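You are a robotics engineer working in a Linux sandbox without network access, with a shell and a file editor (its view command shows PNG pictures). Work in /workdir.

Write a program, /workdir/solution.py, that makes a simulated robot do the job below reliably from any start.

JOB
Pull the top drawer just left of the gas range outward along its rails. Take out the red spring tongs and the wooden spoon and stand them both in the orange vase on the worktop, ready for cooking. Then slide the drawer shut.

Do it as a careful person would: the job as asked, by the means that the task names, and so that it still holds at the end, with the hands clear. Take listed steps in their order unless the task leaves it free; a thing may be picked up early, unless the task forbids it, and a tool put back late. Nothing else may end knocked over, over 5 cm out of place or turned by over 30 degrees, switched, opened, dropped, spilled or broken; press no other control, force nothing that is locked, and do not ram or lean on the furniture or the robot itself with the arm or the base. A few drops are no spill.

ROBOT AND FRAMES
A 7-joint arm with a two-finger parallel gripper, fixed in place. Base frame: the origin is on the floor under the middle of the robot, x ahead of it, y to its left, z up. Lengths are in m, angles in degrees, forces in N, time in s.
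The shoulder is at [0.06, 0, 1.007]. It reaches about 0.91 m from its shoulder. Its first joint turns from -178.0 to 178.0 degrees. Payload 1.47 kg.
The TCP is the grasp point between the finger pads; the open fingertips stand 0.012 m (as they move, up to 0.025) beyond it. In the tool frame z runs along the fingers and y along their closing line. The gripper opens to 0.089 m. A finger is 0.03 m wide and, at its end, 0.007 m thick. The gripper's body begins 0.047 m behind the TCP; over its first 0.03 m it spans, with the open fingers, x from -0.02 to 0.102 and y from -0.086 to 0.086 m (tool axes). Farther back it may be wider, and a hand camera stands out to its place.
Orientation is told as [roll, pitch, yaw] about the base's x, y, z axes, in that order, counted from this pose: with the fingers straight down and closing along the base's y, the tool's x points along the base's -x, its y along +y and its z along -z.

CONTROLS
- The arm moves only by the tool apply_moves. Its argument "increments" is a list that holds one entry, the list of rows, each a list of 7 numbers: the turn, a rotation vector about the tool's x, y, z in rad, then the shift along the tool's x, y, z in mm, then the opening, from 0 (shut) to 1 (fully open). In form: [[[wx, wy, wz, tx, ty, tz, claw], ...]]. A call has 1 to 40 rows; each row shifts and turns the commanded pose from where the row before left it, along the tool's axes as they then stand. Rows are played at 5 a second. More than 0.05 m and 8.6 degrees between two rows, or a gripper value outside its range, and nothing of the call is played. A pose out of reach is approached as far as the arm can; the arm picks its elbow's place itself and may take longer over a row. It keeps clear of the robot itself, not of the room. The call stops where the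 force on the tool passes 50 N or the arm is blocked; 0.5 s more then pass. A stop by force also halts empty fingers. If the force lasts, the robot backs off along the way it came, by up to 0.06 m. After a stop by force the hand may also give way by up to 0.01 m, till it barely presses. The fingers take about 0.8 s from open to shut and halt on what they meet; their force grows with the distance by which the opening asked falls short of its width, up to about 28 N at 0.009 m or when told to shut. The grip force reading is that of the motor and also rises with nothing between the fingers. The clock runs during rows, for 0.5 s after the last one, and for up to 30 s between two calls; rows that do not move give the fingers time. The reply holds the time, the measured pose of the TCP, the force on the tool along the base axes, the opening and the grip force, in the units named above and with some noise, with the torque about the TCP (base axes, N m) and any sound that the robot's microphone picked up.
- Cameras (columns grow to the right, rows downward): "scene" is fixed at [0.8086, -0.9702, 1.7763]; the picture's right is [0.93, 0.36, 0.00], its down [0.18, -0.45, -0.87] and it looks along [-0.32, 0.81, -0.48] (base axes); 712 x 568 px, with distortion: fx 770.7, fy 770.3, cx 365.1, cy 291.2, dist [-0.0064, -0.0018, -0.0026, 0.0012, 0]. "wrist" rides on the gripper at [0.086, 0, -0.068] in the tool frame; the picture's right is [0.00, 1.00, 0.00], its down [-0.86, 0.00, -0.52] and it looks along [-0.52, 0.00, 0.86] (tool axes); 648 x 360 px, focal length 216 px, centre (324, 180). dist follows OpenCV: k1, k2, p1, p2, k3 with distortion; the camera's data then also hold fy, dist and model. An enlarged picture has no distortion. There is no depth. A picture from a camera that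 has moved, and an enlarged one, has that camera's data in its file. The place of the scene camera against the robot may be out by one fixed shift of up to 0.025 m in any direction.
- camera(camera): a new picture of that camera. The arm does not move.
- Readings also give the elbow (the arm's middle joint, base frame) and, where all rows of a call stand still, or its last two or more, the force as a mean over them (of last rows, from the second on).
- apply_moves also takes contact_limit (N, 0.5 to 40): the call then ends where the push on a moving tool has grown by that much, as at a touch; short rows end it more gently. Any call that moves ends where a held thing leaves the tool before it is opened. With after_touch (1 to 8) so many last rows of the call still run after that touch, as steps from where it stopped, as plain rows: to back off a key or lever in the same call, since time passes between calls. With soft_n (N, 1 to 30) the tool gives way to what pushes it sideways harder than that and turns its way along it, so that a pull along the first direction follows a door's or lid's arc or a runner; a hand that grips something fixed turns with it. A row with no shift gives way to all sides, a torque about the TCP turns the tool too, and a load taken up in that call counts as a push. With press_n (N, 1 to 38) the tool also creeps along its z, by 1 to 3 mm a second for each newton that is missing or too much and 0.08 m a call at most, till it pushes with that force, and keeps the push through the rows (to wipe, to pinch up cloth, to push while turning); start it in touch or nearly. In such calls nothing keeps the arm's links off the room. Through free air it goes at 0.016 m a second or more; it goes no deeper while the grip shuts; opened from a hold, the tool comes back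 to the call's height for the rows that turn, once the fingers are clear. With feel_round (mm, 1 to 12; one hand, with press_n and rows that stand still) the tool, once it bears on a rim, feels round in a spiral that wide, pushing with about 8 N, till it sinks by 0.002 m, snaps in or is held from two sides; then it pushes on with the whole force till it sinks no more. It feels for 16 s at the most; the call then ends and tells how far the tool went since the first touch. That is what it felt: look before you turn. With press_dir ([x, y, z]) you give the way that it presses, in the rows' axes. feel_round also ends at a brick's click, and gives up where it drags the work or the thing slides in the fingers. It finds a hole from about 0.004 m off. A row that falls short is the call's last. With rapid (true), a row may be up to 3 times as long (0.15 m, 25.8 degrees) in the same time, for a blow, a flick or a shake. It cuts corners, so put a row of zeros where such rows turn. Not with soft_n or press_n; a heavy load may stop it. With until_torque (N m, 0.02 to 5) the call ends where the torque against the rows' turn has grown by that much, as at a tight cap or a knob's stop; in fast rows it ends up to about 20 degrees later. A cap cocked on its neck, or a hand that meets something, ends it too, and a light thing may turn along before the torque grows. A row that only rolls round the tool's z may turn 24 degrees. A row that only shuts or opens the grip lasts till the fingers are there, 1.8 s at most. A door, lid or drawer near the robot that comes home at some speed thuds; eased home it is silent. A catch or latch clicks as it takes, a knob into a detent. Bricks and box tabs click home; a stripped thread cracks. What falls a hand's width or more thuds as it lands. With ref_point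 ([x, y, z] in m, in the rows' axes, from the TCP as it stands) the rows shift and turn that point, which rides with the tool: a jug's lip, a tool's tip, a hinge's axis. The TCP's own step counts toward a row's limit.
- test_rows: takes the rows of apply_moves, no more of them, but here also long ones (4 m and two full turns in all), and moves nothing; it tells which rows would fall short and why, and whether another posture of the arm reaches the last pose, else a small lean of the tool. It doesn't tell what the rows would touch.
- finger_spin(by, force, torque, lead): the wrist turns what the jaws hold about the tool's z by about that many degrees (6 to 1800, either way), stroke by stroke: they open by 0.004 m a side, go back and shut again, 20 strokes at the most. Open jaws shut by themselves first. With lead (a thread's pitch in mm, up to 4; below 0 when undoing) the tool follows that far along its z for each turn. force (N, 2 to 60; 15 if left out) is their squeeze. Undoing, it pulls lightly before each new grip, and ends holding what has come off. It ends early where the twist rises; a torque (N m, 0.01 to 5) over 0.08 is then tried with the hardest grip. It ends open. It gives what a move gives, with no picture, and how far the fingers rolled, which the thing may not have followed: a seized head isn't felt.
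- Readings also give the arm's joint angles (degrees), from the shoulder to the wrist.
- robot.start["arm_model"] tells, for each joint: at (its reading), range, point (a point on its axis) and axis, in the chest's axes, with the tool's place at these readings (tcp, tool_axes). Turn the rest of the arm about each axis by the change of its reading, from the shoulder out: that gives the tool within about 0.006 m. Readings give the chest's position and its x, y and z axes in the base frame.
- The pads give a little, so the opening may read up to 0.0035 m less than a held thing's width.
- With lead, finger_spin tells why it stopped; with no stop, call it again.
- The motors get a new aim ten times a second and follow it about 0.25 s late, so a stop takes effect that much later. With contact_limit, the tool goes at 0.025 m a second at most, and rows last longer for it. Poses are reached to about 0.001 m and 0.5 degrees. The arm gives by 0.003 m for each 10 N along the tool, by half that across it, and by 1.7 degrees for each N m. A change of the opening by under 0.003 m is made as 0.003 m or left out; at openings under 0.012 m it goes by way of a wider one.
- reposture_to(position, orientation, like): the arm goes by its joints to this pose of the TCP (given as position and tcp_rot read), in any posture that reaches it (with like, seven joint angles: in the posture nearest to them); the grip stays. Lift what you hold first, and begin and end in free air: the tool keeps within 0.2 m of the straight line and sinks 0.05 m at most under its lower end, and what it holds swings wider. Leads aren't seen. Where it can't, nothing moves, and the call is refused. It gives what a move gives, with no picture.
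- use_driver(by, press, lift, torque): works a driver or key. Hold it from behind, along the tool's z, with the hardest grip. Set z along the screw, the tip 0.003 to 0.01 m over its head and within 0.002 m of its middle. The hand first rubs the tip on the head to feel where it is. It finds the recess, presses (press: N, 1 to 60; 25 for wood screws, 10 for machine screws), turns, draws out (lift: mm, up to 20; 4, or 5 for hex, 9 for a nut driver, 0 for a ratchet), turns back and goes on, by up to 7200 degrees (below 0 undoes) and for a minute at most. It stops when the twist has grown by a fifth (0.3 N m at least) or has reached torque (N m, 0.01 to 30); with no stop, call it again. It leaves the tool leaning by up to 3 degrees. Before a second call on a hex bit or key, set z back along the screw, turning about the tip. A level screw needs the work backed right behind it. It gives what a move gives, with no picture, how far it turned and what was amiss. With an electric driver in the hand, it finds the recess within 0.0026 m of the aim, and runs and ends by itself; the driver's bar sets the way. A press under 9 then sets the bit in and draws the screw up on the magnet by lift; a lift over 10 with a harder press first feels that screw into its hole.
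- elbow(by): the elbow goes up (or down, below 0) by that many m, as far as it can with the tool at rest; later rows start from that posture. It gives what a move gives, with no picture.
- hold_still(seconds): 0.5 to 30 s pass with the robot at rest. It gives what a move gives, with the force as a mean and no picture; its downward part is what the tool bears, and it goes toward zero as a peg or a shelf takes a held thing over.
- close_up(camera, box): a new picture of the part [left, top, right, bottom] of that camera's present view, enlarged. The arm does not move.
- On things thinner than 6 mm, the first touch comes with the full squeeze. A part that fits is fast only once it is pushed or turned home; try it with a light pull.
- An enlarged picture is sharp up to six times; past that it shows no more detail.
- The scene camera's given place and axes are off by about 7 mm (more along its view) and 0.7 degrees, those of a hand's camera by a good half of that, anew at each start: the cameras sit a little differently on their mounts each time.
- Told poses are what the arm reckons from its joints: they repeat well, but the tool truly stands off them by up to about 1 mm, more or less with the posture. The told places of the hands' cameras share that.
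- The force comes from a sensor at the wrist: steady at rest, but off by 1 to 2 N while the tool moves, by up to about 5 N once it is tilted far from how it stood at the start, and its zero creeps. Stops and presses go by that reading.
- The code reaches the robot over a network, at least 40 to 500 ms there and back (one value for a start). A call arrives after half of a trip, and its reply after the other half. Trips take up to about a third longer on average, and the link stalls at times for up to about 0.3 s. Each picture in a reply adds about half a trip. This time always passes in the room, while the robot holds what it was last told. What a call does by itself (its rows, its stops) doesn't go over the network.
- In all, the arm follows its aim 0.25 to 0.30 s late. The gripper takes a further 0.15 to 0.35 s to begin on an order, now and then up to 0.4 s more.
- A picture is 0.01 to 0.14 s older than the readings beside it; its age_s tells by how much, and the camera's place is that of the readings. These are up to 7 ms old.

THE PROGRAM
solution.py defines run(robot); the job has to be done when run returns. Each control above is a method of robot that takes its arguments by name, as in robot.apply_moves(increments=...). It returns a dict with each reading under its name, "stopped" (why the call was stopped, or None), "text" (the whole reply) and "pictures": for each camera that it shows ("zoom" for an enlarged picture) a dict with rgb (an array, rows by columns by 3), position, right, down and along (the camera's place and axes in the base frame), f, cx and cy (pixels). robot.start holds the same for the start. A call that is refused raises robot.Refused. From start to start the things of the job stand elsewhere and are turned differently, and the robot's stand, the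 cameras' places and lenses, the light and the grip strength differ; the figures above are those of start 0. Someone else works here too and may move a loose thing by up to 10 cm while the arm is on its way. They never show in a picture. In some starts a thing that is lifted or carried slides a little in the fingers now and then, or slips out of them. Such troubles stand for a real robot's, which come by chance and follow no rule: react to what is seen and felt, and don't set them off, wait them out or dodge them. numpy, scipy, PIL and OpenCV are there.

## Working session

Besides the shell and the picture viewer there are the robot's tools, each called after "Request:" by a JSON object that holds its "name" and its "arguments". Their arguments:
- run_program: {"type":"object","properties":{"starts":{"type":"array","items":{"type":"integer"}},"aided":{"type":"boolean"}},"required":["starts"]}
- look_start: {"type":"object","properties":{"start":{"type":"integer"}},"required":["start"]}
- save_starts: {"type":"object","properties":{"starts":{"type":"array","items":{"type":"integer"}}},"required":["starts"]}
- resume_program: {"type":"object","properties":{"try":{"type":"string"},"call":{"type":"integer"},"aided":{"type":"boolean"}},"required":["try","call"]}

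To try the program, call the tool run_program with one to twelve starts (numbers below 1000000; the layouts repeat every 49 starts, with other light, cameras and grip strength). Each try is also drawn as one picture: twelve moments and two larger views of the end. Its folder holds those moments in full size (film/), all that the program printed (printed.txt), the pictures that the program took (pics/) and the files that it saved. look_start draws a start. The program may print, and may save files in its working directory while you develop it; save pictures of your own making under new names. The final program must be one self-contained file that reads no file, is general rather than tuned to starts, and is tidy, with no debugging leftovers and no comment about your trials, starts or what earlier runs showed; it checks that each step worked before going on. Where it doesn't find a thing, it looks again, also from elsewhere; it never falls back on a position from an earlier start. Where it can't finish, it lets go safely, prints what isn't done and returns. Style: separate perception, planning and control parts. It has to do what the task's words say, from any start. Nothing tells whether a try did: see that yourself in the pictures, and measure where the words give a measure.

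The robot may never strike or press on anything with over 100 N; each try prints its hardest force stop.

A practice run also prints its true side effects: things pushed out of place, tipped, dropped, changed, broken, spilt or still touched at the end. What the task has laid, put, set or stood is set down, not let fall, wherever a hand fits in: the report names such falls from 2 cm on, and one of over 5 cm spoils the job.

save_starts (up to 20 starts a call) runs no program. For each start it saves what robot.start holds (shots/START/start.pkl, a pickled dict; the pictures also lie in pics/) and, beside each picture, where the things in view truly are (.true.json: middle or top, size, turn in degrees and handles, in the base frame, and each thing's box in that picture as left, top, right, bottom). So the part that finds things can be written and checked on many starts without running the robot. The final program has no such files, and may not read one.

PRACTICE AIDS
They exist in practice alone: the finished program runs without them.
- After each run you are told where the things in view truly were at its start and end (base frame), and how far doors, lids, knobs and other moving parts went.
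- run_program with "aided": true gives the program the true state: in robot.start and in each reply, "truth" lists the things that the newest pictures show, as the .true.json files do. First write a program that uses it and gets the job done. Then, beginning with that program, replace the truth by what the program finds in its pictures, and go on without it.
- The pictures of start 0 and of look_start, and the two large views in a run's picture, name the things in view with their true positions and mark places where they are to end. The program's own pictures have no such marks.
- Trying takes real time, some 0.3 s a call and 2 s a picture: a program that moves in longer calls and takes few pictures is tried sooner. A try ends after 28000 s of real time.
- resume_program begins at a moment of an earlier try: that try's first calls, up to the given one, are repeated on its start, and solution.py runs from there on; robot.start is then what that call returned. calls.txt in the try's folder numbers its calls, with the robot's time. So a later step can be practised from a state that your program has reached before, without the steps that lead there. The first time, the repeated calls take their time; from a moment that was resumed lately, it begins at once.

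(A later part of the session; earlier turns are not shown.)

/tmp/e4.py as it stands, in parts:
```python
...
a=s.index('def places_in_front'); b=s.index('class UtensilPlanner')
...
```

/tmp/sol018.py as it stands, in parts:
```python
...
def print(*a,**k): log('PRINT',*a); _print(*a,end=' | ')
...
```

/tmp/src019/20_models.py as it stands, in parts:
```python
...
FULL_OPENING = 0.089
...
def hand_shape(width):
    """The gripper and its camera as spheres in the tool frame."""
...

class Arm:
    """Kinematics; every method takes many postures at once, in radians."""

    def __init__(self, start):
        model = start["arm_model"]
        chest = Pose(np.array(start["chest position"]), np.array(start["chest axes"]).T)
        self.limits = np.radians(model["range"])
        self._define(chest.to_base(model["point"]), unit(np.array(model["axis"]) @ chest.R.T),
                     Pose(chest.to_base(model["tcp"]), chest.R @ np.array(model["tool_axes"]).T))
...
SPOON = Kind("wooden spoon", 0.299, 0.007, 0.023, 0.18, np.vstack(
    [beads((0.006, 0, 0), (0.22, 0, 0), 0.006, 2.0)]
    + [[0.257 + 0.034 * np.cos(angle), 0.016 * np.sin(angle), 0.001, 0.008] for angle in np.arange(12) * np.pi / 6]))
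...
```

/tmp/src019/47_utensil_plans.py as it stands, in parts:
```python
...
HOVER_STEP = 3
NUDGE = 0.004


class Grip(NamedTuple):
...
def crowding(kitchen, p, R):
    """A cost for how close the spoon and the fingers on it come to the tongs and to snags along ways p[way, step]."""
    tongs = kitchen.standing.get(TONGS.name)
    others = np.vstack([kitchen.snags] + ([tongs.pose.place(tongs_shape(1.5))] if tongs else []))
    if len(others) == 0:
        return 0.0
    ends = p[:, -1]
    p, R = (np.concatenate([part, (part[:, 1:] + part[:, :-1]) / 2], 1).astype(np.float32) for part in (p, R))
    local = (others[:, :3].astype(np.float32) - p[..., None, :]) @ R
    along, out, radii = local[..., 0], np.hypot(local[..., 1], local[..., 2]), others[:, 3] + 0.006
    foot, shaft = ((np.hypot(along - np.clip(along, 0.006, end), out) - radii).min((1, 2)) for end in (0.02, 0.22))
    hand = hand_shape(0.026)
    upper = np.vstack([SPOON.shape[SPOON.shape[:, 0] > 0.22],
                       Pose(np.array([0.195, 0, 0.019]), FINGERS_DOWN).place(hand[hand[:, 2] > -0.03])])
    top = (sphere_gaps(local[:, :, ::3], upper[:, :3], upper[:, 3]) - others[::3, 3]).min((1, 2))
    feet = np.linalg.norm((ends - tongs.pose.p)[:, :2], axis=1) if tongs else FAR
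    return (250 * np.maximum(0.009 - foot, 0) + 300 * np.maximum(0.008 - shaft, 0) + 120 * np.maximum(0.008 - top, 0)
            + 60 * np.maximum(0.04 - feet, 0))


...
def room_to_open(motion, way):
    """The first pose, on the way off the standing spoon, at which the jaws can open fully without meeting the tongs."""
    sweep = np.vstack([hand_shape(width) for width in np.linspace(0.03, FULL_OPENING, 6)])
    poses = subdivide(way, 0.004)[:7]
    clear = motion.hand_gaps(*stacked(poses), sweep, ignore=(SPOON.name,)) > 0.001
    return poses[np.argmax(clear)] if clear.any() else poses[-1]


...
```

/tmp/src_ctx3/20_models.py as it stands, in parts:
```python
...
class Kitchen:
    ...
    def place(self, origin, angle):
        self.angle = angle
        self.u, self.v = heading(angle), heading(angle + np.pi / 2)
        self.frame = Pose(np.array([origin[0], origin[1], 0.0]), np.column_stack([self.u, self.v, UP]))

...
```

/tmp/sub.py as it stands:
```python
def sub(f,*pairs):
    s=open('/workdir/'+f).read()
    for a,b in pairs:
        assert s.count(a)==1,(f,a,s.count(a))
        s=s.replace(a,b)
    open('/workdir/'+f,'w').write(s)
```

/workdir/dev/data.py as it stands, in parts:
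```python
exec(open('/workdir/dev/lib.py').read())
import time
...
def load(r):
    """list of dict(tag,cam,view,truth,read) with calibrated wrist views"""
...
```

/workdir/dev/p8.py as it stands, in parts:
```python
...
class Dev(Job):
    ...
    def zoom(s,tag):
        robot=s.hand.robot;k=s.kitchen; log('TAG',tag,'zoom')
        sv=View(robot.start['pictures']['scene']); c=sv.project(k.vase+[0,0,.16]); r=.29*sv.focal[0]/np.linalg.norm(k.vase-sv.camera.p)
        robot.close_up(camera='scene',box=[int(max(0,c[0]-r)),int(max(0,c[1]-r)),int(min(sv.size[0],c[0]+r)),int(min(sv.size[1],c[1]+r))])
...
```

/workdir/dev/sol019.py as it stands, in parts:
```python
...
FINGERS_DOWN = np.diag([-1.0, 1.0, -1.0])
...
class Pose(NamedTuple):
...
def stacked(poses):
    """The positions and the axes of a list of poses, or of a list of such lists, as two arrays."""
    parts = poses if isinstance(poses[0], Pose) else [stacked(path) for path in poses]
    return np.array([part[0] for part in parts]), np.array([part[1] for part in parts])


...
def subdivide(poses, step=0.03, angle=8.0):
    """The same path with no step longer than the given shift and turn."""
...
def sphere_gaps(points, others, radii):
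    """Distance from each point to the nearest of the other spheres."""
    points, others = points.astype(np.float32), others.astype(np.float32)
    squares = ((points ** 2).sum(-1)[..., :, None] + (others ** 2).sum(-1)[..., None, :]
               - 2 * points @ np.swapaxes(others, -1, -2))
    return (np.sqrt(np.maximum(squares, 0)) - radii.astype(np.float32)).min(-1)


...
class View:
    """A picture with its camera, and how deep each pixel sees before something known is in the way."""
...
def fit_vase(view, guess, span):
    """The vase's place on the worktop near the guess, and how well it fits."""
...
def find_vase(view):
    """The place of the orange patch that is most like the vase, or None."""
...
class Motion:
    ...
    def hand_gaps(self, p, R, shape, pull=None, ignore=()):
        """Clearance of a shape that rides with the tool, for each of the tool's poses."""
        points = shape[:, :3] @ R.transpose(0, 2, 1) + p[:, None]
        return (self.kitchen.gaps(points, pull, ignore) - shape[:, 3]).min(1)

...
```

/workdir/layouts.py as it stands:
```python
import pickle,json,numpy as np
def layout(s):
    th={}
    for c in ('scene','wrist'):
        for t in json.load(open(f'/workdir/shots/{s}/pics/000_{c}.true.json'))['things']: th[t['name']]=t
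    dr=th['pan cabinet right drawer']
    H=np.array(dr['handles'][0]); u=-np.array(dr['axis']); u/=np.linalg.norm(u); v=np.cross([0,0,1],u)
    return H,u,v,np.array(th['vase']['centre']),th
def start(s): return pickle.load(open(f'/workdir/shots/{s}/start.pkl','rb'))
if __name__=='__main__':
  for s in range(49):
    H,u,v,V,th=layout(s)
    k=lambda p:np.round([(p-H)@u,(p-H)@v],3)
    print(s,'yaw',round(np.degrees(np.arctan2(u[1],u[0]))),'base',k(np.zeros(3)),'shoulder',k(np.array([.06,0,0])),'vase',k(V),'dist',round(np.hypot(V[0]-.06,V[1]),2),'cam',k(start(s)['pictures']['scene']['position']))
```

View /workdir/runs/019_start555905/film.png

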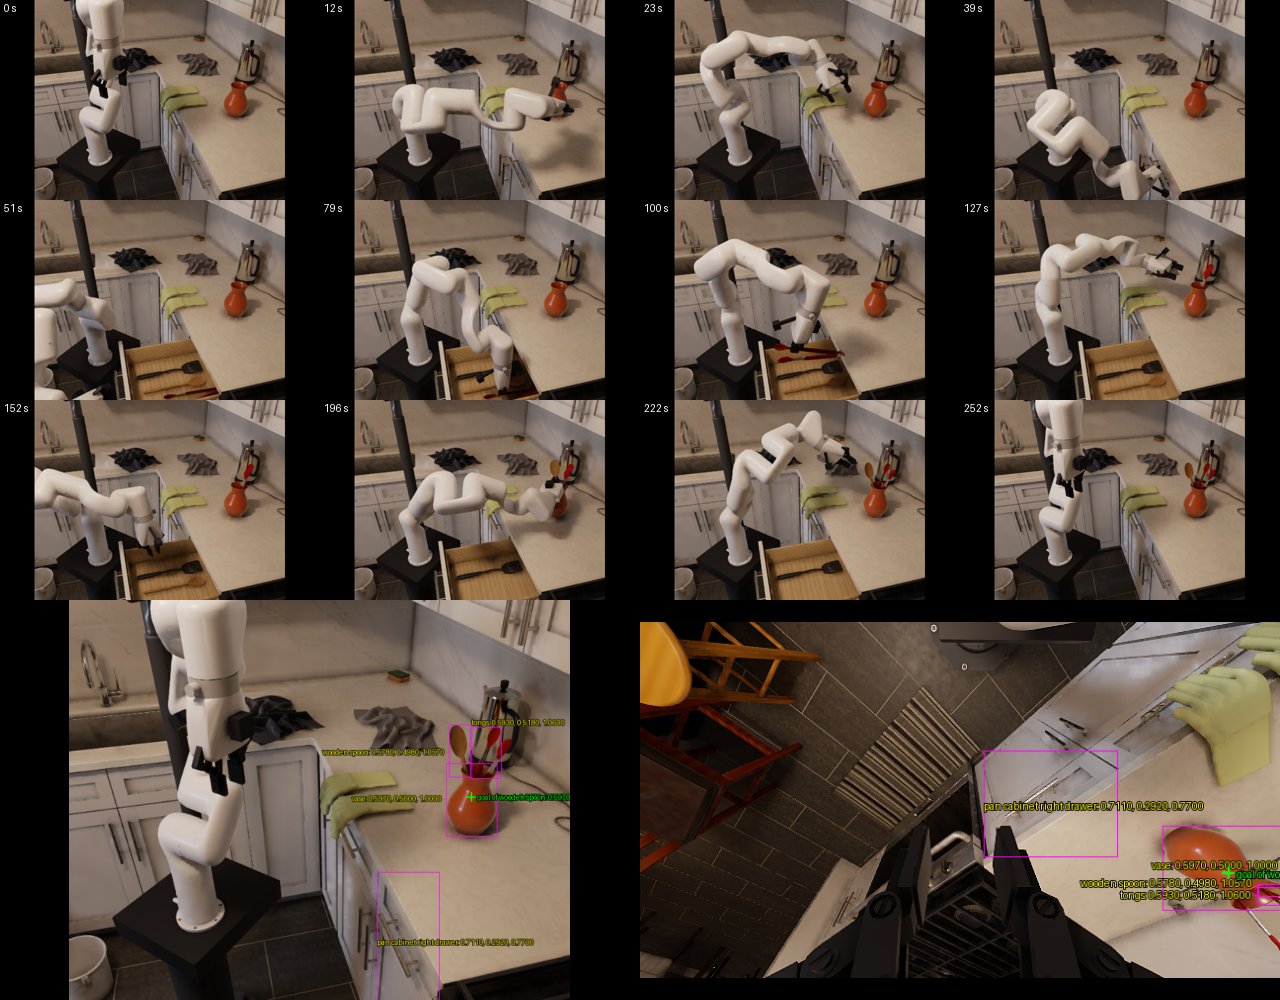

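```bash
cd /workdir; cat > /tmp/vt.py <<'EOF'
exec(open('/workdir/dev/lib.py').read())
import glob
from PIL import Image
ims=[]
for run in ('019_start555905','019_start46354','019_start939906'):
    first=None; out=[]; row=[]
    Z=sorted(glob.glob(f'/workdir/runs/{run}/pics/*zoom.png'))
    for f in Z:
        j=json.load(open(f[:-3]+'json')); j['rgb']=np.array(Image.open(f).convert('RGB')); v=View(j)
        p=find_vase(v) if first is None else fit_vase(v,first,.015)[0]
        if first is None: first=p
        out.append('%s:%s'%(f[-12:-9],np.round((p-first)[:2]*1e3).astype(int).tolist()))
    print(run,*out)
    for f in Z[-4:]:
        im=np.array(Image.open(f).convert('RGB')); im=cv2.resize(im,(320,320)); cv2.putText(im,f[-12:-9],(5,20),0,.7,(255,255,0),2); row.append(im)
    ims.append(np.hstack(row))
cv2.imwrite('/tmp/v/a.png',np.vstack(ims)[...,::-1])
EOF
OMP_NUM_THREADS=1 python3 /tmp/vt.py
```

```text
019_start555905 035:[0, 0] 060:[-1, 4] 063:[-1, 3] 067:[0, 0] 074:[0, 0] 076:[0, -1] 096:[0, 4] 098:[-1, 5] 102:[2, -3] 115:[-1, -3]
019_start46354 034:[0, 0] 060:[0, 1] 063:[0, 1] 067:[1, -2] 074:[0, 1] 076:[0, 0] 096:[0, 1] 098:[0, 1] 102:[-1, -1] 112:[0, -6]
019_start939906 031:[0, 0] 062:[0, 0] 082:[0, 0] 084:[1, -1] 088:[0, 0] 092:[1, -1] 099:[1, 0] 101:[1, 0] 123:[-1, 0] 140:[-1, 1] 142:[1, 0] 146:[-6, 6] 154:[-4, 1]
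```

View /tmp/v/a.png

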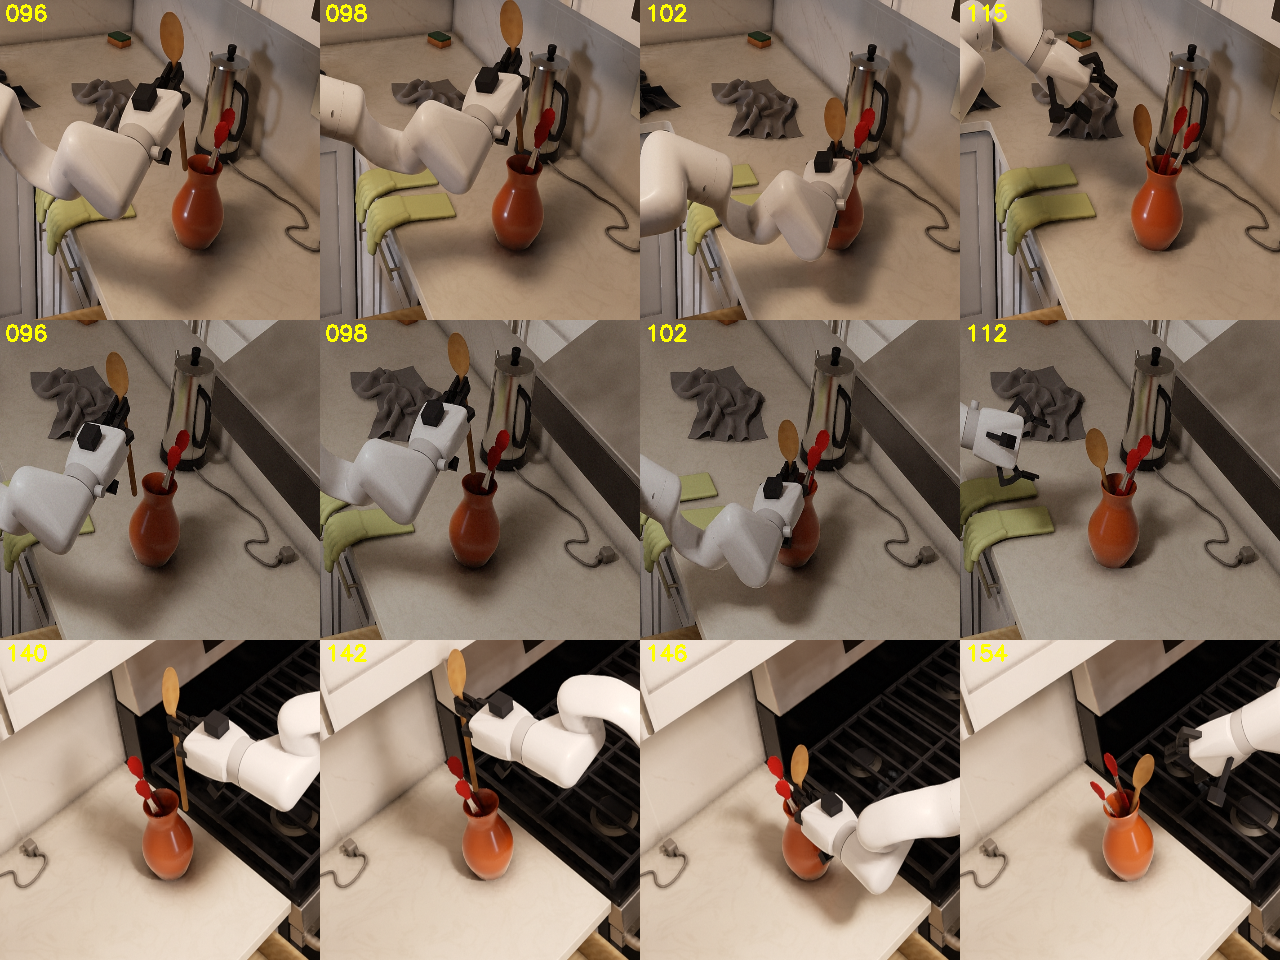

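```bash
cd /workdir; cat > /tmp/e7.py <<'EOF'
exec(open('/workdir/dev/sub.py').read())
sub('src/20_models.py',
('''class Arm:''','''OPENING_SWEEP = np.vstack([shape[shape[:, 2] > -0.03] for shape in map(hand_shape, np.linspace(0.012, FULL_OPENING, 7))])


class Arm:'''))
sub('src/47_utensil_plans.py',
('''    hand = hand_shape(0.026)
    upper = np.vstack([SPOON.shape[SPOON.shape[:, 0] > 0.22],
                       Pose(np.array([0.195, 0, 0.019]), FINGERS_DOWN).place(hand[hand[:, 2] > -0.03])])
    top = (sphere_gaps(local[:, :, ::3], upper[:, :3], upper[:, 3]) - others[::3, 3]).min((1, 2))
''','''    hand, tool = hand_shape(0.012), Pose(np.array([0.195, 0, 0.019]), FINGERS_DOWN)
    upper = np.vstack([SPOON.shape[SPOON.shape[:, 0] > 0.22], tool.place(hand[hand[:, 2] > -0.03])])
    top = (sphere_gaps(local[:, :, ::3], upper[:, :3], upper[:, 3]) - others[::3, 3]).min((1, 2))
    sweep = tool.place(OPENING_SWEEP)
    opening = (sphere_gaps(local[:, last], sweep[:, :3], sweep[:, 3]) - others[:, 3]).min(1)
'''),
('''    ends = p[:, -1]
''','''    last = p.shape[1] - 1
'''),
('''(ends - tongs.pose.p)''','''(p[:, last] - tongs.pose.p)'''),
('''            + 60 * np.maximum(0.04 - feet, 0))''','''            + 120 * np.maximum(OPENING_ROOM - opening, 0) + 60 * np.maximum(0.04 - feet, 0))'''),
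('''NUDGE = 0.004
''','''NUDGE = 0.004
OPENING_ROOM = 0.008
'''),
('''    sweep = np.vstack([hand_shape(width) for width in np.linspace(0.03, FULL_OPENING, 6)])
    poses = subdivide(way, 0.004)[:7]
    clear = motion.hand_gaps(*stacked(poses), sweep, ignore=(SPOON.name,)) > 0.001
''','''    poses = subdivide(way, 0.004)[:9]
    clear = motion.hand_gaps(*stacked(poses), OPENING_SWEEP, ignore=(SPOON.name, "vase")) > OPENING_ROOM
'''))
EOF
python3 /tmp/e7.py; ./build.sh; sed -i '2,9d' /tmp/t67.py; head -3 /tmp/t67.py; export OMP_NUM_THREADS=1; timeout 560 python3 /tmp/t67.py
```

```text
2550 solution.py
exec(open('/workdir/dev/states.py').read())
for run in sorted(r for r in os.listdir('/workdir/runs') if r[:3] in ('018',)):
    SS=[S for S in states(run) if S['what']=='move' and S['kind']==SPOON.name and S['ok'] and S['standing']]
49 t-0 c-1 c1.2 back0 s-18 lean-12 | t-0 c1 c1.4 back0 s-12 lean-11 | t-10 c-1 c3.7 back31 s0 lean0 | t-10 c1 c3.2 back4 s-2 lean-7
50 t-0 c-1 c0.3 back0 s-12 lean-11 | t-0 c1 c0.3 back0 s-12 lean-11 | t-10 c-1 c3.5 back31 s8 lean2 | t-10 c1 c0.7 back0 s-12 lean-11
51 t-0 c-1 c0.8 back0 s-18 lean-12 | t-0 c1 c1.3 back0 s-12 lean-11 | t-10 c-1 c7.8 back0 s-11 lean4 | t-10 c1 c2.2 back0 s-17 lean-8
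52 t-0 c-1 c0.3 back0 s-12 lean-11 | t-0 c1 c0.7 back0 s-12 lean-11 | t-10 c-1 c4.1 back31 s8 lean2 | t-10 c1 c1.1 back0 s-18 lean-12
53 t-0 c-1 c1.4 back0 s-18 lean-12 | t-0 c1 c1.2 back0 s-12 lean-11 | t-10 c-1 c5.5 back4 s-11 lean4 | t-10 c1 c2.4 back0 s-29 lean-15
56 t-0 c-1 c0.8 back0 s-18 lean-12 | t-0 c1 c1.1 back0 s-12 lean-11 | t-10 c-1 c8.5 back0 s-8 lean5 | t-10 c1 c2.3 back0 s-18 lean-12
66 t-0 c-1 c0.9 back0 s-12 lean-11 | t-0 c1 c1.1 back0 s-12 lean-11 | t-10 c-1 c7.8 back0 s-10 lean4 | t-10 c1 c2.4 back23 s6 lean-2
73 t-0 c-1 c0.9 back0 s-18 lean-12 | t-0 c1 c1.6 back0 s-12 lean-11 | t-10 c-1 c4.8 back4 s-11 lean4 | t-10 c1 c2.5 back0 s-29 lean-15
74 t-0 c-1 c0.5 back4 s-11 lean-9 | t-0 c1 c0.5 back4 s-11 lean-9 | t-10 c-1 c3.4 back31 s-8 lean-2 | t-10 c1 c1.2 back4 s-11 lean-9
83 t-0 c-1 c0.6 back0 s-12 lean-11 | t-0 c1 c0.7 back0 s-12 lean-11 | t-10 c-1 c4.1 back31 s0 lean0 | t-10 c1 c1.0 back0 s-12 lean-11
94 t-0 c-1 c0.8 back0 s-12 lean-11 | t-0 c1 c0.8 back0 s-12 lean-11 | t-10 c-1 c3.8 back4 s-25 lean-11 | t-10 c1 c1.6 back0 s-12 lean-11
```

```bash
cd /workdir && python3 dev/lint.py; diff dev/sol019.py solution.py; ls; ls runs 2>/dev/null | tail
```

```text
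long way_up 34
long route 33
20_models.py 56 121 OPENING_SWEEP = np.vstack([shape[shape[:, 2] > -0.
195a196,198
> OPENING_SWEEP = np.vstack([shape[shape[:, 2] > -0.03] for shape in map(hand_shape, np.linspace(0.012, FULL_OPENING, 7))])
> 
> 
1475a1479
> OPENING_ROOM = 0.008
1629c1633
<     ends = p[:, -1]
---
>     last = p.shape[1] - 1
1634,1636c1638,1639
<     hand = hand_shape(0.026)
<     upper = np.vstack([SPOON.shape[SPOON.shape[:, 0] > 0.22],
<                        Pose(np.array([0.195, 0, 0.019]), FINGERS_DOWN).place(hand[hand[:, 2] > -0.03])])
---
>     hand, tool = hand_shape(0.012), Pose(np.array([0.195, 0, 0.019]), FINGERS_DOWN)
>     upper = np.vstack([SPOON.shape[SPOON.shape[:, 0] > 0.22], tool.place(hand[hand[:, 2] > -0.03])])
1638c1641,1643
<     feet = np.linalg.norm((ends - tongs.pose.p)[:, :2], axis=1) if tongs else FAR
---
>     sweep = tool.place(OPENING_SWEEP)
>     opening = (sphere_gaps(local[:, last], sweep[:, :3], sweep[:, 3]) - others[:, 3]).min(1)
>     feet = np.linalg.norm((p[:, last] - tongs.pose.p)[:, :2], axis=1) if tongs else FAR
1640c1645
<             + 60 * np.maximum(0.04 - feet, 0))
---
>             + 120 * np.maximum(OPENING_ROOM - opening, 0) + 60 * np.maximum(0.04 - feet, 0))
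1710,1712c1715,1716
<     sweep = np.vstack([hand_shape(width) for width in np.linspace(0.03, FULL_OPENING, 6)])
<     poses = subdivide(way, 0.004)[:7]
<     clear = motion.hand_gaps(*stacked(poses), sweep, ignore=(SPOON.name,)) > 0.001
---
>     poses = subdivide(way, 0.004)[:9]
>     clear = motion.hand_gaps(*stacked(poses), OPENING_SWEEP, ignore=(SPOON.name, "vase")) > OPENING_ROOM
build.sh
dev
layouts.py
pics
runs
shots
solution.py
src
start0
tab.py
019_start304421
019_start365032
019_start413651
019_start46354
019_start537337
019_start546748
019_start555905
019_start711017
019_start824039
019_start939906
```

```bash
cd /workdir; cat dev/near.py
```

```text
import pickle,os,sys,numpy as np
for run in sorted(r for r in os.listdir('/workdir/runs') if r[:3] in sys.argv[1:]):
    L=pickle.load(open(f'/workdir/runs/{run}/log.pkl','rb')); ev=[]; last={}; fmax=(0,0)
    for i,(n,kw,rep) in enumerate(L):
        if 'force' in rep and np.linalg.norm(rep['force'])>fmax[0]: fmax=(round(float(np.linalg.norm(rep['force']))),i)
        for t in rep.get('truth',[]) or []:
            if t['name'] in('vase','turner'):
                c=np.array(t['centre']); nm=t['name']
                if nm=='vase' and (t.get('tilt',0)>=1 or (nm in last and np.linalg.norm(c-last[nm])>.0025)): ev.append('#%d tilt%s d%.0f'%(i,t.get('tilt'),1e3*np.linalg.norm(c-last[nm])))
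                last[nm]=c
        if 'heard' in rep.get('text',''): ev.append('#%d %s'%(i,[l for l in rep['text'].split('\n') if 'heard' in l][0][7:]))
    print(run,'Fmax',fmax,ev[:8],flush=True)
```

```bash
cd /workdir && python3 - <<'E'
exec(open('/workdir/dev/sub.py').read())
sub('src/20_models.py',("OPENING_SWEEP = np.vstack([shape[shape[:, 2] > -0.03] for shape in map(hand_shape, np.linspace(0.012, FULL_OPENING, 7))])",
"OPENING_SWEEP = np.vstack([shape[shape[:, 2] > -0.03]\n                           for shape in map(hand_shape, np.linspace(0.012, FULL_OPENING, 7))])"))
E
sed -n 50,62p src/20_models.py; python3 dev/lint.py; ./build.sh dev/spy.py dev/p9.py; python3 -c "import ast;ast.parse(open('solution.py').read())"; wc -l solution.py
```

```text
        parts.append([[0, side * (half + 0.012), tip - 0.045, 0.012],
                      [0, side * (half + 0.024), tip - 0.060, 0.011],
                      [0, side * (0.035 + 0.0515 * np.sin(swing)), 0.0515 * np.cos(swing) - 0.091, 0.010]])
    return np.vstack(parts)


OPENING_SWEEP = np.vstack([shape[shape[:, 2] > -0.03]
                           for shape in map(hand_shape, np.linspace(0.012, FULL_OPENING, 7))])


class Arm:
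    """Kinematics; every method takes many postures at once, in radians."""

long way_up 34
long route 33
2642 solution.py
2642 solution.py
```

Request:
{"name": "run_program", "arguments": {"starts": [555905,46354,939906,73,67,108,110,114,119,120,121,123], "aided": true}}

```text
start 555905: the program ran to its end; ended at 308 s after 134 calls; force stops 0; side effects: none; picture: runs/020_start555905/film.png
truly, at the start (base frame, m): pan cabinet right drawer middle [0.711, 0.292, 0.77], slid to 0.0 (shut 0.0, open 0.4); vase middle [0.597, 0.504, 1.0], turned -133.0 degrees
truly, at the end (base frame, m): pan cabinet right drawer middle [0.711, 0.292, 0.77], slid to 0.0 (shut 0.0, open 0.4); tongs middle [0.608, 0.519, 1.062], turned 1.0 degrees; vase middle [0.597, 0.504, 1.0], turned -132.0 degrees; wooden spoon middle [0.577, 0.505, 1.057], turned 180.0 degrees
truly, parts that move: pan cabinet right drawer slides from 0 (shut) to 400 (open) mm: 0 at the start, 0 to 371.8 on the way, 0 at the end; left front burner knob turns from 0 (shut) to 180 (open) degrees: 0 at the start, 0 to 0 on the way, 0 at the end; left rear burner knob turns from 0 (shut) to 180 (open) degrees: 0 at the start, 0 to 0 on the way, 0 at the end; plate cupboard right door turns from 0 (shut) to 100 (open) degrees: 0 at the start, 0 to 0 on the way, 0 at the end; pan cabinet right door turns from 0 (shut) to 100 (open) degrees: 0 at the start, 0 to 0 on the way, 0 at the end; pan cabinet left drawer slides from 0 (shut) to 400 (open) mm: 0 at the start, 0 to 0 on the way, 0 at the end
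T:stand L205 t10 W:drag L175 t-0 W:stand L200 t-0 Done: the tongs and the spoon stand in the vase, and the drawer is shut. |

start 46354: the program ran to its end; ended at 266 s after 108 calls; force stops 0; side effects: none; picture: runs/020_start46354/film.png
truly, at the start (base frame, m): pan cabinet right drawer middle [0.711, 0.292, 0.77], slid to 0.0 (shut 0.0, open 0.4); vase middle [0.597, 0.504, 1.0], turned -133.0 degrees; rubber glove middle [0.292, 0.427, 0.905]
truly, at the end (base frame, m): pan cabinet right drawer middle [0.711, 0.292, 0.77], slid to 0.0 (shut 0.0, open 0.4); tongs middle [0.604, 0.518, 1.058], turned 11.0 degrees; vase middle [0.597, 0.504, 1.0], turned -132.0 degrees; wooden spoon middle [0.58, 0.511, 1.059], turned 155.0 degrees; rubber glove middle [0.292, 0.427, 0.905]
truly, parts that move: pan cabinet right drawer slides from 0 (shut) to 400 (open) mm: 0 at the start, 0 to 371.1 on the way, 0 at the end; left front burner knob turns from 0 (shut) to 180 (open) degrees: 0 at the start, 0 to 0 on the way, 0 at the end; pan cabinet right door turns from 0 (shut) to 100 (open) degrees: 0 at the start, 0 to 0 on the way, 0 at the end; pan cabinet left drawer slides from 0 (shut) to 400 (open) mm: 0 at the start, 0 to 0 on the way, 0 at the end
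T:stand L205 t-0 W:stand L200 t-10 Done: the tongs and the spoon stand in the vase, and the drawer is shut. |

start 939906: the program ran to its end; ended at 348 s after 149 calls; force stops 0; side effects: none; picture: runs/020_start939906/film.png
truly, at the start (base frame, m): pan cabinet right drawer middle [0.609, 0.403, 0.77], slid to 0.0 (shut 0.0, open 0.4); vase middle [0.689, 0.316, 1.0], turned -36.0 degrees
truly, at the end (base frame, m): pan cabinet right drawer middle [0.609, 0.403, 0.77], slid to 0.0 (shut 0.0, open 0.4); tongs middle [0.68, 0.33, 1.062], turned 85.0 degrees; vase middle [0.689, 0.316, 1.0], turned -36.0 degrees; wooden spoon middle [0.683, 0.296, 1.059], turned -116.0 degrees
truly, parts that move: pan cabinet right drawer slides from 0 (shut) to 400 (open) mm: 0 at the start, 0 to 250.9 on the way, 0 at the end; left front burner knob turns from 0 (shut) to 180 (open) degrees: 0 at the start, 0 to 0 on the way, 0 at the end; pan cabinet right door turns from 0 (shut) to 100 (open) degrees: 0 at the start, 0 to 0 on the way, 0 at the end; left rear burner knob turns from 0 (shut) to 180 (open) degrees: 0 at the start, 0 to 0 on the way, 0 at the end; pan cabinet left drawer slides from 0 (shut) to 400 (open) mm: 0 at the start, 0 to 0 on the way, 0 at the end; oven light key slides from 0 (shut) to 2 (open) mm: -0 at the start, -0 to -0 on the way, -0 at the end
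T:lay L95 t-42 T:stand L205 t-10 W:lay L35 t-20 The wooden spoon: the arm cannot follow the way | W:stand L200 t-0 Done: the tongs and the spoon stand in the vase, and the drawer is shut. |

start 73: the program ran to its end; ended at 399 s after 158 calls; force stops 0; side effects: none; picture: runs/020_start73/film.png
truly, at the start (base frame, m): pan cabinet right drawer middle [0.297, 0.709, 0.77], slid to 0.0 (shut 0.0, open 0.4); vase middle [0.195, 0.843, 1.0], turned -127.0 degrees
truly, at the end (base frame, m): pan cabinet right drawer middle [0.297, 0.709, 0.77], slid to 0.0 (shut 0.0, open 0.4); tongs middle [0.182, 0.855, 1.064], turned 63.0 degrees; vase middle [0.195, 0.843, 1.0], turned -127.0 degrees; wooden spoon middle [0.193, 0.823, 1.058], turned -92.0 degrees
truly, parts that move: pan cabinet right drawer slides from 0 (shut) to 400 (open) mm: 0 at the start, 0 to 299.8 on the way, 0 at the end; left front burner knob turns from 0 (shut) to 180 (open) degrees: 0 at the start, 0 to 0 on the way, 0 at the end; left rear burner knob turns from 0 (shut) to 180 (open) degrees: 0 at the start, 0 to 0 on the way, 0 at the end; pan cabinet right door turns from 0 (shut) to 100 (open) degrees: 0 at the start, 0 to 0 on the way, 0 at the end; plate cupboard right door turns from 0 (shut) to 100 (open) degrees: 0 at the start, 0 to 0 on the way, 0 at the end; pan cabinet left drawer slides from 0 (shut) to 400 (open) mm: 0 at the start, 0 to 0 on the way, 0 at the end
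T:drag L215 t30 The tongs: it is wedged under the fingers | T:stand L250 t10 W:drag L95 t-0 W:lay L115 t-0 W:stand L200 t-0 Done: the tongs and the spoon stand in the vase, and the drawer is shut. |

start 67: the program ran to its end; ended at 550 s after 212 calls; force stops 0; side effects: none; picture: runs/020_start67/film.png
truly, at the start (base frame, m): pan cabinet right drawer middle [0.609, 0.403, 0.77], slid to 0.0 (shut 0.0, open 0.4); vase middle [0.658, 0.324, 1.0], turned -154.0 degrees
truly, at the end (base frame, m): pan cabinet right drawer middle [0.609, 0.403, 0.77], slid to 0.0 (shut 0.0, open 0.4); tongs middle [0.661, 0.342, 1.063], turned 34.0 degrees; vase middle [0.658, 0.324, 1.0], turned -154.0 degrees; wooden spoon middle [0.64, 0.313, 1.058], turned -149.0 degrees
truly, parts that move: pan cabinet right drawer slides from 0 (shut) to 400 (open) mm: 0 at the start, 0 to 252.1 on the way, 0 at the end; left front burner knob turns from 0 (shut) to 180 (open) degrees: 0 at the start, 0 to 0 on the way, 0 at the end; pan cabinet left drawer slides from 0 (shut) to 400 (open) mm: 0 at the start, 0 to 0 on the way, 0 at the end; pan cabinet right door turns from 0 (shut) to 100 (open) degrees: 0 at the start, 0 to 0 on the way, 0 at the end; left rear burner knob turns from 0 (shut) to 180 (open) degrees: 0 at the start, 0 to 0 on the way, 0 at the end; oven light key slides from 0 (shut) to 2 (open) mm: -0 at the start, -0 to -0 on the way, -0 at the end
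T:stand L205 t20 The tongs: it is wedged under the fingers | T:stand L205 t20 The tongs: it is wedged under the fingers | T:stand L205 t20 The tongs: stopped in row 3: the held thing left the tool; the commanded pose is now the measured one | T:stand L195 t20 The tongs: it is wedged under the fingers | T:stand L195 t20 The tongs: it is wedged under the fingers | T:stand L205 t20 The tongs: it is wedged under the fingers | T:stand L195 t20 W:lay L115 t-20 W:stand L200 t-0 Done: the tongs and the spoon stand in the vase, and the drawer is shut. |

start 108: the program ran to its end; ended at 292 s after 140 calls; force stops 0; side effects: none; picture: runs/020_start108/film.png
truly, at the start (base frame, m): pan cabinet right drawer middle [0.809, 0.103, 0.77], slid to 0.0 (shut 0.0, open 0.4); vase middle [0.736, 0.214, 1.0], turned 116.0 degrees
truly, at the end (base frame, m): pan cabinet right drawer middle [0.809, 0.103, 0.77], slid to 0.0 (shut 0.0, open 0.4); tongs middle [0.746, 0.228, 1.063], turned 1.0 degrees; vase middle [0.736, 0.214, 1.0], turned 116.0 degrees; wooden spoon middle [0.716, 0.214, 1.058], turned -179.0 degrees
truly, parts that move: pan cabinet right drawer slides from 0 (shut) to 400 (open) mm: 0 at the start, 0 to 390.9 on the way, 0 at the end; left front burner knob turns from 0 (shut) to 180 (open) degrees: 0 at the start, 0 to 0 on the way, 0 at the end; pan cabinet left drawer slides from 0 (shut) to 400 (open) mm: 0 at the start, 0 to 0 on the way, 0 at the end; pan cabinet right door turns from 0 (shut) to 100 (open) degrees: 0 at the start, 0 to 0 on the way, 0 at the end
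T:drag L135 t-20 T:stand L195 t-0 W:drag L155 t-0 W:stand L200 t-0 Done: the tongs and the spoon stand in the vase, and the drawer is shut. |

start 110: the program ran to its end; ended at 256 s after 126 calls; force stops 0; side effects: none; picture: runs/020_start110/film.png
truly, at the start (base frame, m): pan cabinet right drawer middle [0.709, -0.397, 0.77], slid to 0.0 (shut 0.0, open 0.4); vase middle [0.767, -0.261, 1.0], turned -88.0 degrees
truly, at the end (base frame, m): pan cabinet right drawer middle [0.709, -0.397, 0.77], slid to 0.0 (shut 0.0, open 0.4); tongs middle [0.781, -0.251, 1.062], turned -15.0 degrees; vase middle [0.767, -0.261, 1.0], turned -88.0 degrees; wooden spoon middle [0.746, -0.261, 1.058], turned 166.0 degrees
truly, parts that move: pan cabinet right drawer slides from 0 (shut) to 400 (open) mm: 0 at the start, 0 to 387.6 on the way, 0 at the end; left front burner knob turns from 0 (shut) to 180 (open) degrees: 0 at the start, 0 to 0 on the way, 0 at the end; left rear burner knob turns from 0 (shut) to 180 (open) degrees: 0 at the start, 0 to 0 on the way, 0 at the end; pan cabinet right door turns from 0 (shut) to 100 (open) degrees: 0 at the start, 0 to 0 on the way, 0 at the end; pan cabinet left drawer slides from 0 (shut) to 400 (open) mm: 0 at the start, 0 to 0 on the way, 0 at the end
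T:drag L115 t-0 T:stand L195 t-10 W:stand L200 t10 Done: the tongs and the spoon stand in the vase, and the drawer is shut. |

start 114: the program ran to its end; ended at 289 s after 133 calls; force stops 0; side effects: none; picture: runs/020_start114/film.png
truly, at the start (base frame, m): pan cabinet right drawer middle [0.575, -0.57, 0.77], slid to 0.0 (shut 0.0, open 0.4); vase middle [0.631, -0.527, 1.0], turned -94.0 degrees
truly, at the end (base frame, m): pan cabinet right drawer middle [0.575, -0.57, 0.77], slid to 0.0 (shut 0.0, open 0.4); tongs middle [0.646, -0.517, 1.062], turned -22.0 degrees; vase middle [0.631, -0.527, 1.0], turned -94.0 degrees; wooden spoon middle [0.612, -0.521, 1.058], turned 158.0 degrees
truly, parts that move: pan cabinet right drawer slides from 0 (shut) to 400 (open) mm: 0 at the start, 0 to 387.3 on the way, 0 at the end; left front burner knob turns from 0 (shut) to 180 (open) degrees: 0 at the start, 0 to 0 on the way, 0 at the end; left rear burner knob turns from 0 (shut) to 180 (open) degrees: 0 at the start, 0 to 0 on the way, 0 at the end; pan cabinet right door turns from 0 (shut) to 100 (open) degrees: 0 at the start, 0 to 0 on the way, 0 at the end; oven temperature knob turns from 0 (shut) to 260 (open) degrees: 0 at the start, 0 to 0 on the way, 0 at the end
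T:stand L195 t10 W:drag L115 t-0 W:stand L200 t-0 Done: the tongs and the spoon stand in the vase, and the drawer is shut. |

start 119: the program ran to its end; ended at 377 s after 187 calls; force stops 0; side effects: none; picture: runs/020_start119/film.png
truly, at the start (base frame, m): pan cabinet right drawer middle [0.711, 0.434, 0.77], slid to 0.0 (shut 0.0, open 0.4); vase middle [0.577, 0.434, 1.0], turned -59.0 degrees
truly, at the end (base frame, m): pan cabinet right drawer middle [0.711, 0.434, 0.77], slid to 0.0 (shut 0.0, open 0.4); tongs middle [0.63, 0.403, 1.059], turned 99.0 degrees; vase middle [0.642, 0.393, 1.0], turned -59.0 degrees; wooden spoon middle [0.648, 0.424, 1.09], turned 90.0 degrees
truly, parts that move: pan cabinet right drawer slides from 0 (shut) to 400 (open) mm: 0 at the start, 0 to 373.9 on the way, 0 at the end; left front burner knob turns from 0 (shut) to 180 (open) degrees: 0 at the start, 0 to 0 on the way, 0 at the end; left rear burner knob turns from 0 (shut) to 180 (open) degrees: 0 at the start, 0 to 0 on the way, 0 at the end; pan cabinet right door turns from 0 (shut) to 100 (open) degrees: 0 at the start, 0 to 0 on the way, 0 at the end; pan cabinet left drawer slides from 0 (shut) to 400 (open) mm: 0 at the start, 0 to 0 on the way, 0 at the end
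T:stand L195 t-10 W:drag L115 t-0 W:stand L200 t-10 (retry) (retry) (retry) (retry) Done: the tongs and the spoon stand in the vase, and the drawer is shut. |

start 120: the program ran to its end; ended at 271 s after 120 calls; force stops 0; side effects: none; picture: runs/020_start120/film.png
truly, at the start (base frame, m): pan cabinet right drawer middle [0.659, -0.447, 0.77], slid to 0.0 (shut 0.0, open 0.4); vase middle [0.786, -0.419, 1.0], turned 108.0 degrees
truly, at the end (base frame, m): pan cabinet right drawer middle [0.659, -0.447, 0.77], slid to 0.0 (shut 0.0, open 0.4); tongs middle [0.803, -0.426, 1.063], turned -77.0 degrees; vase middle [0.786, -0.419, 1.0], turned 108.0 degrees; wooden spoon middle [0.778, -0.4, 1.057], turned 109.0 degrees
truly, parts that move: pan cabinet right drawer slides from 0 (shut) to 400 (open) mm: 0 at the start, 0 to 384.1 on the way, 0 at the end; left front burner knob turns from 0 (shut) to 180 (open) degrees: 0 at the start, 0 to 0 on the way, 0 at the end; left rear burner knob turns from 0 (shut) to 180 (open) degrees: 0 at the start, 0 to 0 on the way, 0 at the end; pan cabinet right door turns from 0 (shut) to 100 (open) degrees: 0 at the start, 0 to 0 on the way, 0 at the end; pan cabinet left drawer slides from 0 (shut) to 400 (open) mm: 0 at the start, 0 to 0 on the way, 0 at the end
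T:stand L205 t-0 W:drag L115 t-0 W:stand L200 t-0 Done: the tongs and the spoon stand in the vase, and the drawer is shut. |

start 121: the program ran to its end; ended at 335 s after 139 calls; force stops 0; side effects: none; picture: runs/020_start121/film.png
truly, at the start (base frame, m): pan cabinet right drawer middle [0.447, 0.659, 0.77], slid to 0.0 (shut 0.0, open 0.4); vase middle [0.291, 0.746, 1.0], turned -34.0 degrees; rubber glove middle [0.055, 0.458, 0.905]; rubber glove middle [-0.076, 0.458, 0.905]
truly, at the end (base frame, m): pan cabinet right drawer middle [0.447, 0.659, 0.77], slid to 0.0 (shut 0.0, open 0.4); tongs middle [0.274, 0.75, 1.062], turned 113.0 degrees; vase middle [0.291, 0.746, 1.0], turned -34.0 degrees; wooden spoon middle [0.303, 0.728, 1.06], turned -58.0 degrees; rubber glove middle [0.055, 0.458, 0.905]; rubber glove middle [-0.076, 0.458, 0.905]
truly, parts that move: pan cabinet right drawer slides from 0 (shut) to 400 (open) mm: 0 at the start, 0 to 382.3 on the way, 0 at the end; left front burner knob turns from 0 (shut) to 180 (open) degrees: 0 at the start, 0 to 0 on the way, 0 at the end; left rear burner knob turns from 0 (shut) to 180 (open) degrees: 0 at the start, 0 to 0 on the way, 0 at the end; pan cabinet right door turns from 0 (shut) to 100 (open) degrees: 0 at the start, 0 to 0 on the way, 0 at the end; pan cabinet left drawer slides from 0 (shut) to 400 (open) mm: 0 at the start, 0 to 0 on the way, 0 at the end
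T:stand L205 t-0 W:drag L135 t-10 W:stand L200 t-0 The wooden spoon: it does not lie where it was seen | W:stand L200 t10 Done: the tongs and the spoon stand in the vase, and the drawer is shut. |

start 123: the program ran to its end; ended at 396 s after 180 calls; force stops 0; side effects: none; picture: runs/020_start123/film.png
truly, at the start (base frame, m): pan cabinet right drawer middle [0.64, 0.434, 0.77], slid to 0.0 (shut 0.0, open 0.4); vase middle [0.52, 0.391, 1.0], turned 139.0 degrees
truly, at the end (base frame, m): pan cabinet right drawer middle [0.64, 0.434, 0.77], slid to 0.0 (shut 0.0, open 0.4); tongs middle [0.533, 0.402, 1.062], turned -20.0 degrees; vase middle [0.52, 0.391, 1.0], turned 139.0 degrees; wooden spoon middle [0.502, 0.398, 1.058], turned 161.0 degrees
truly, parts that move: pan cabinet right drawer slides from 0 (shut) to 400 (open) mm: 0 at the start, 0 to 294.1 on the way, 0 at the end; left front burner knob turns from 0 (shut) to 180 (open) degrees: 0 at the start, 0 to 0 on the way, 0 at the end; left rear burner knob turns from 0 (shut) to 180 (open) degrees: 0 at the start, 0 to 0 on the way, 0 at the end; pan cabinet right door turns from 0 (shut) to 100 (open) degrees: 0 at the start, 0 to 0 on the way, 0 at the end
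T:drag L155 t-20 T:lay L135 t-10 T:stand L205 t-20 W:drag L115 t-0 W:lay L95 t-10 W:stand L200 t-10 Done: the tongs and the spoon stand in the vase, and the drawer is shut. |
```

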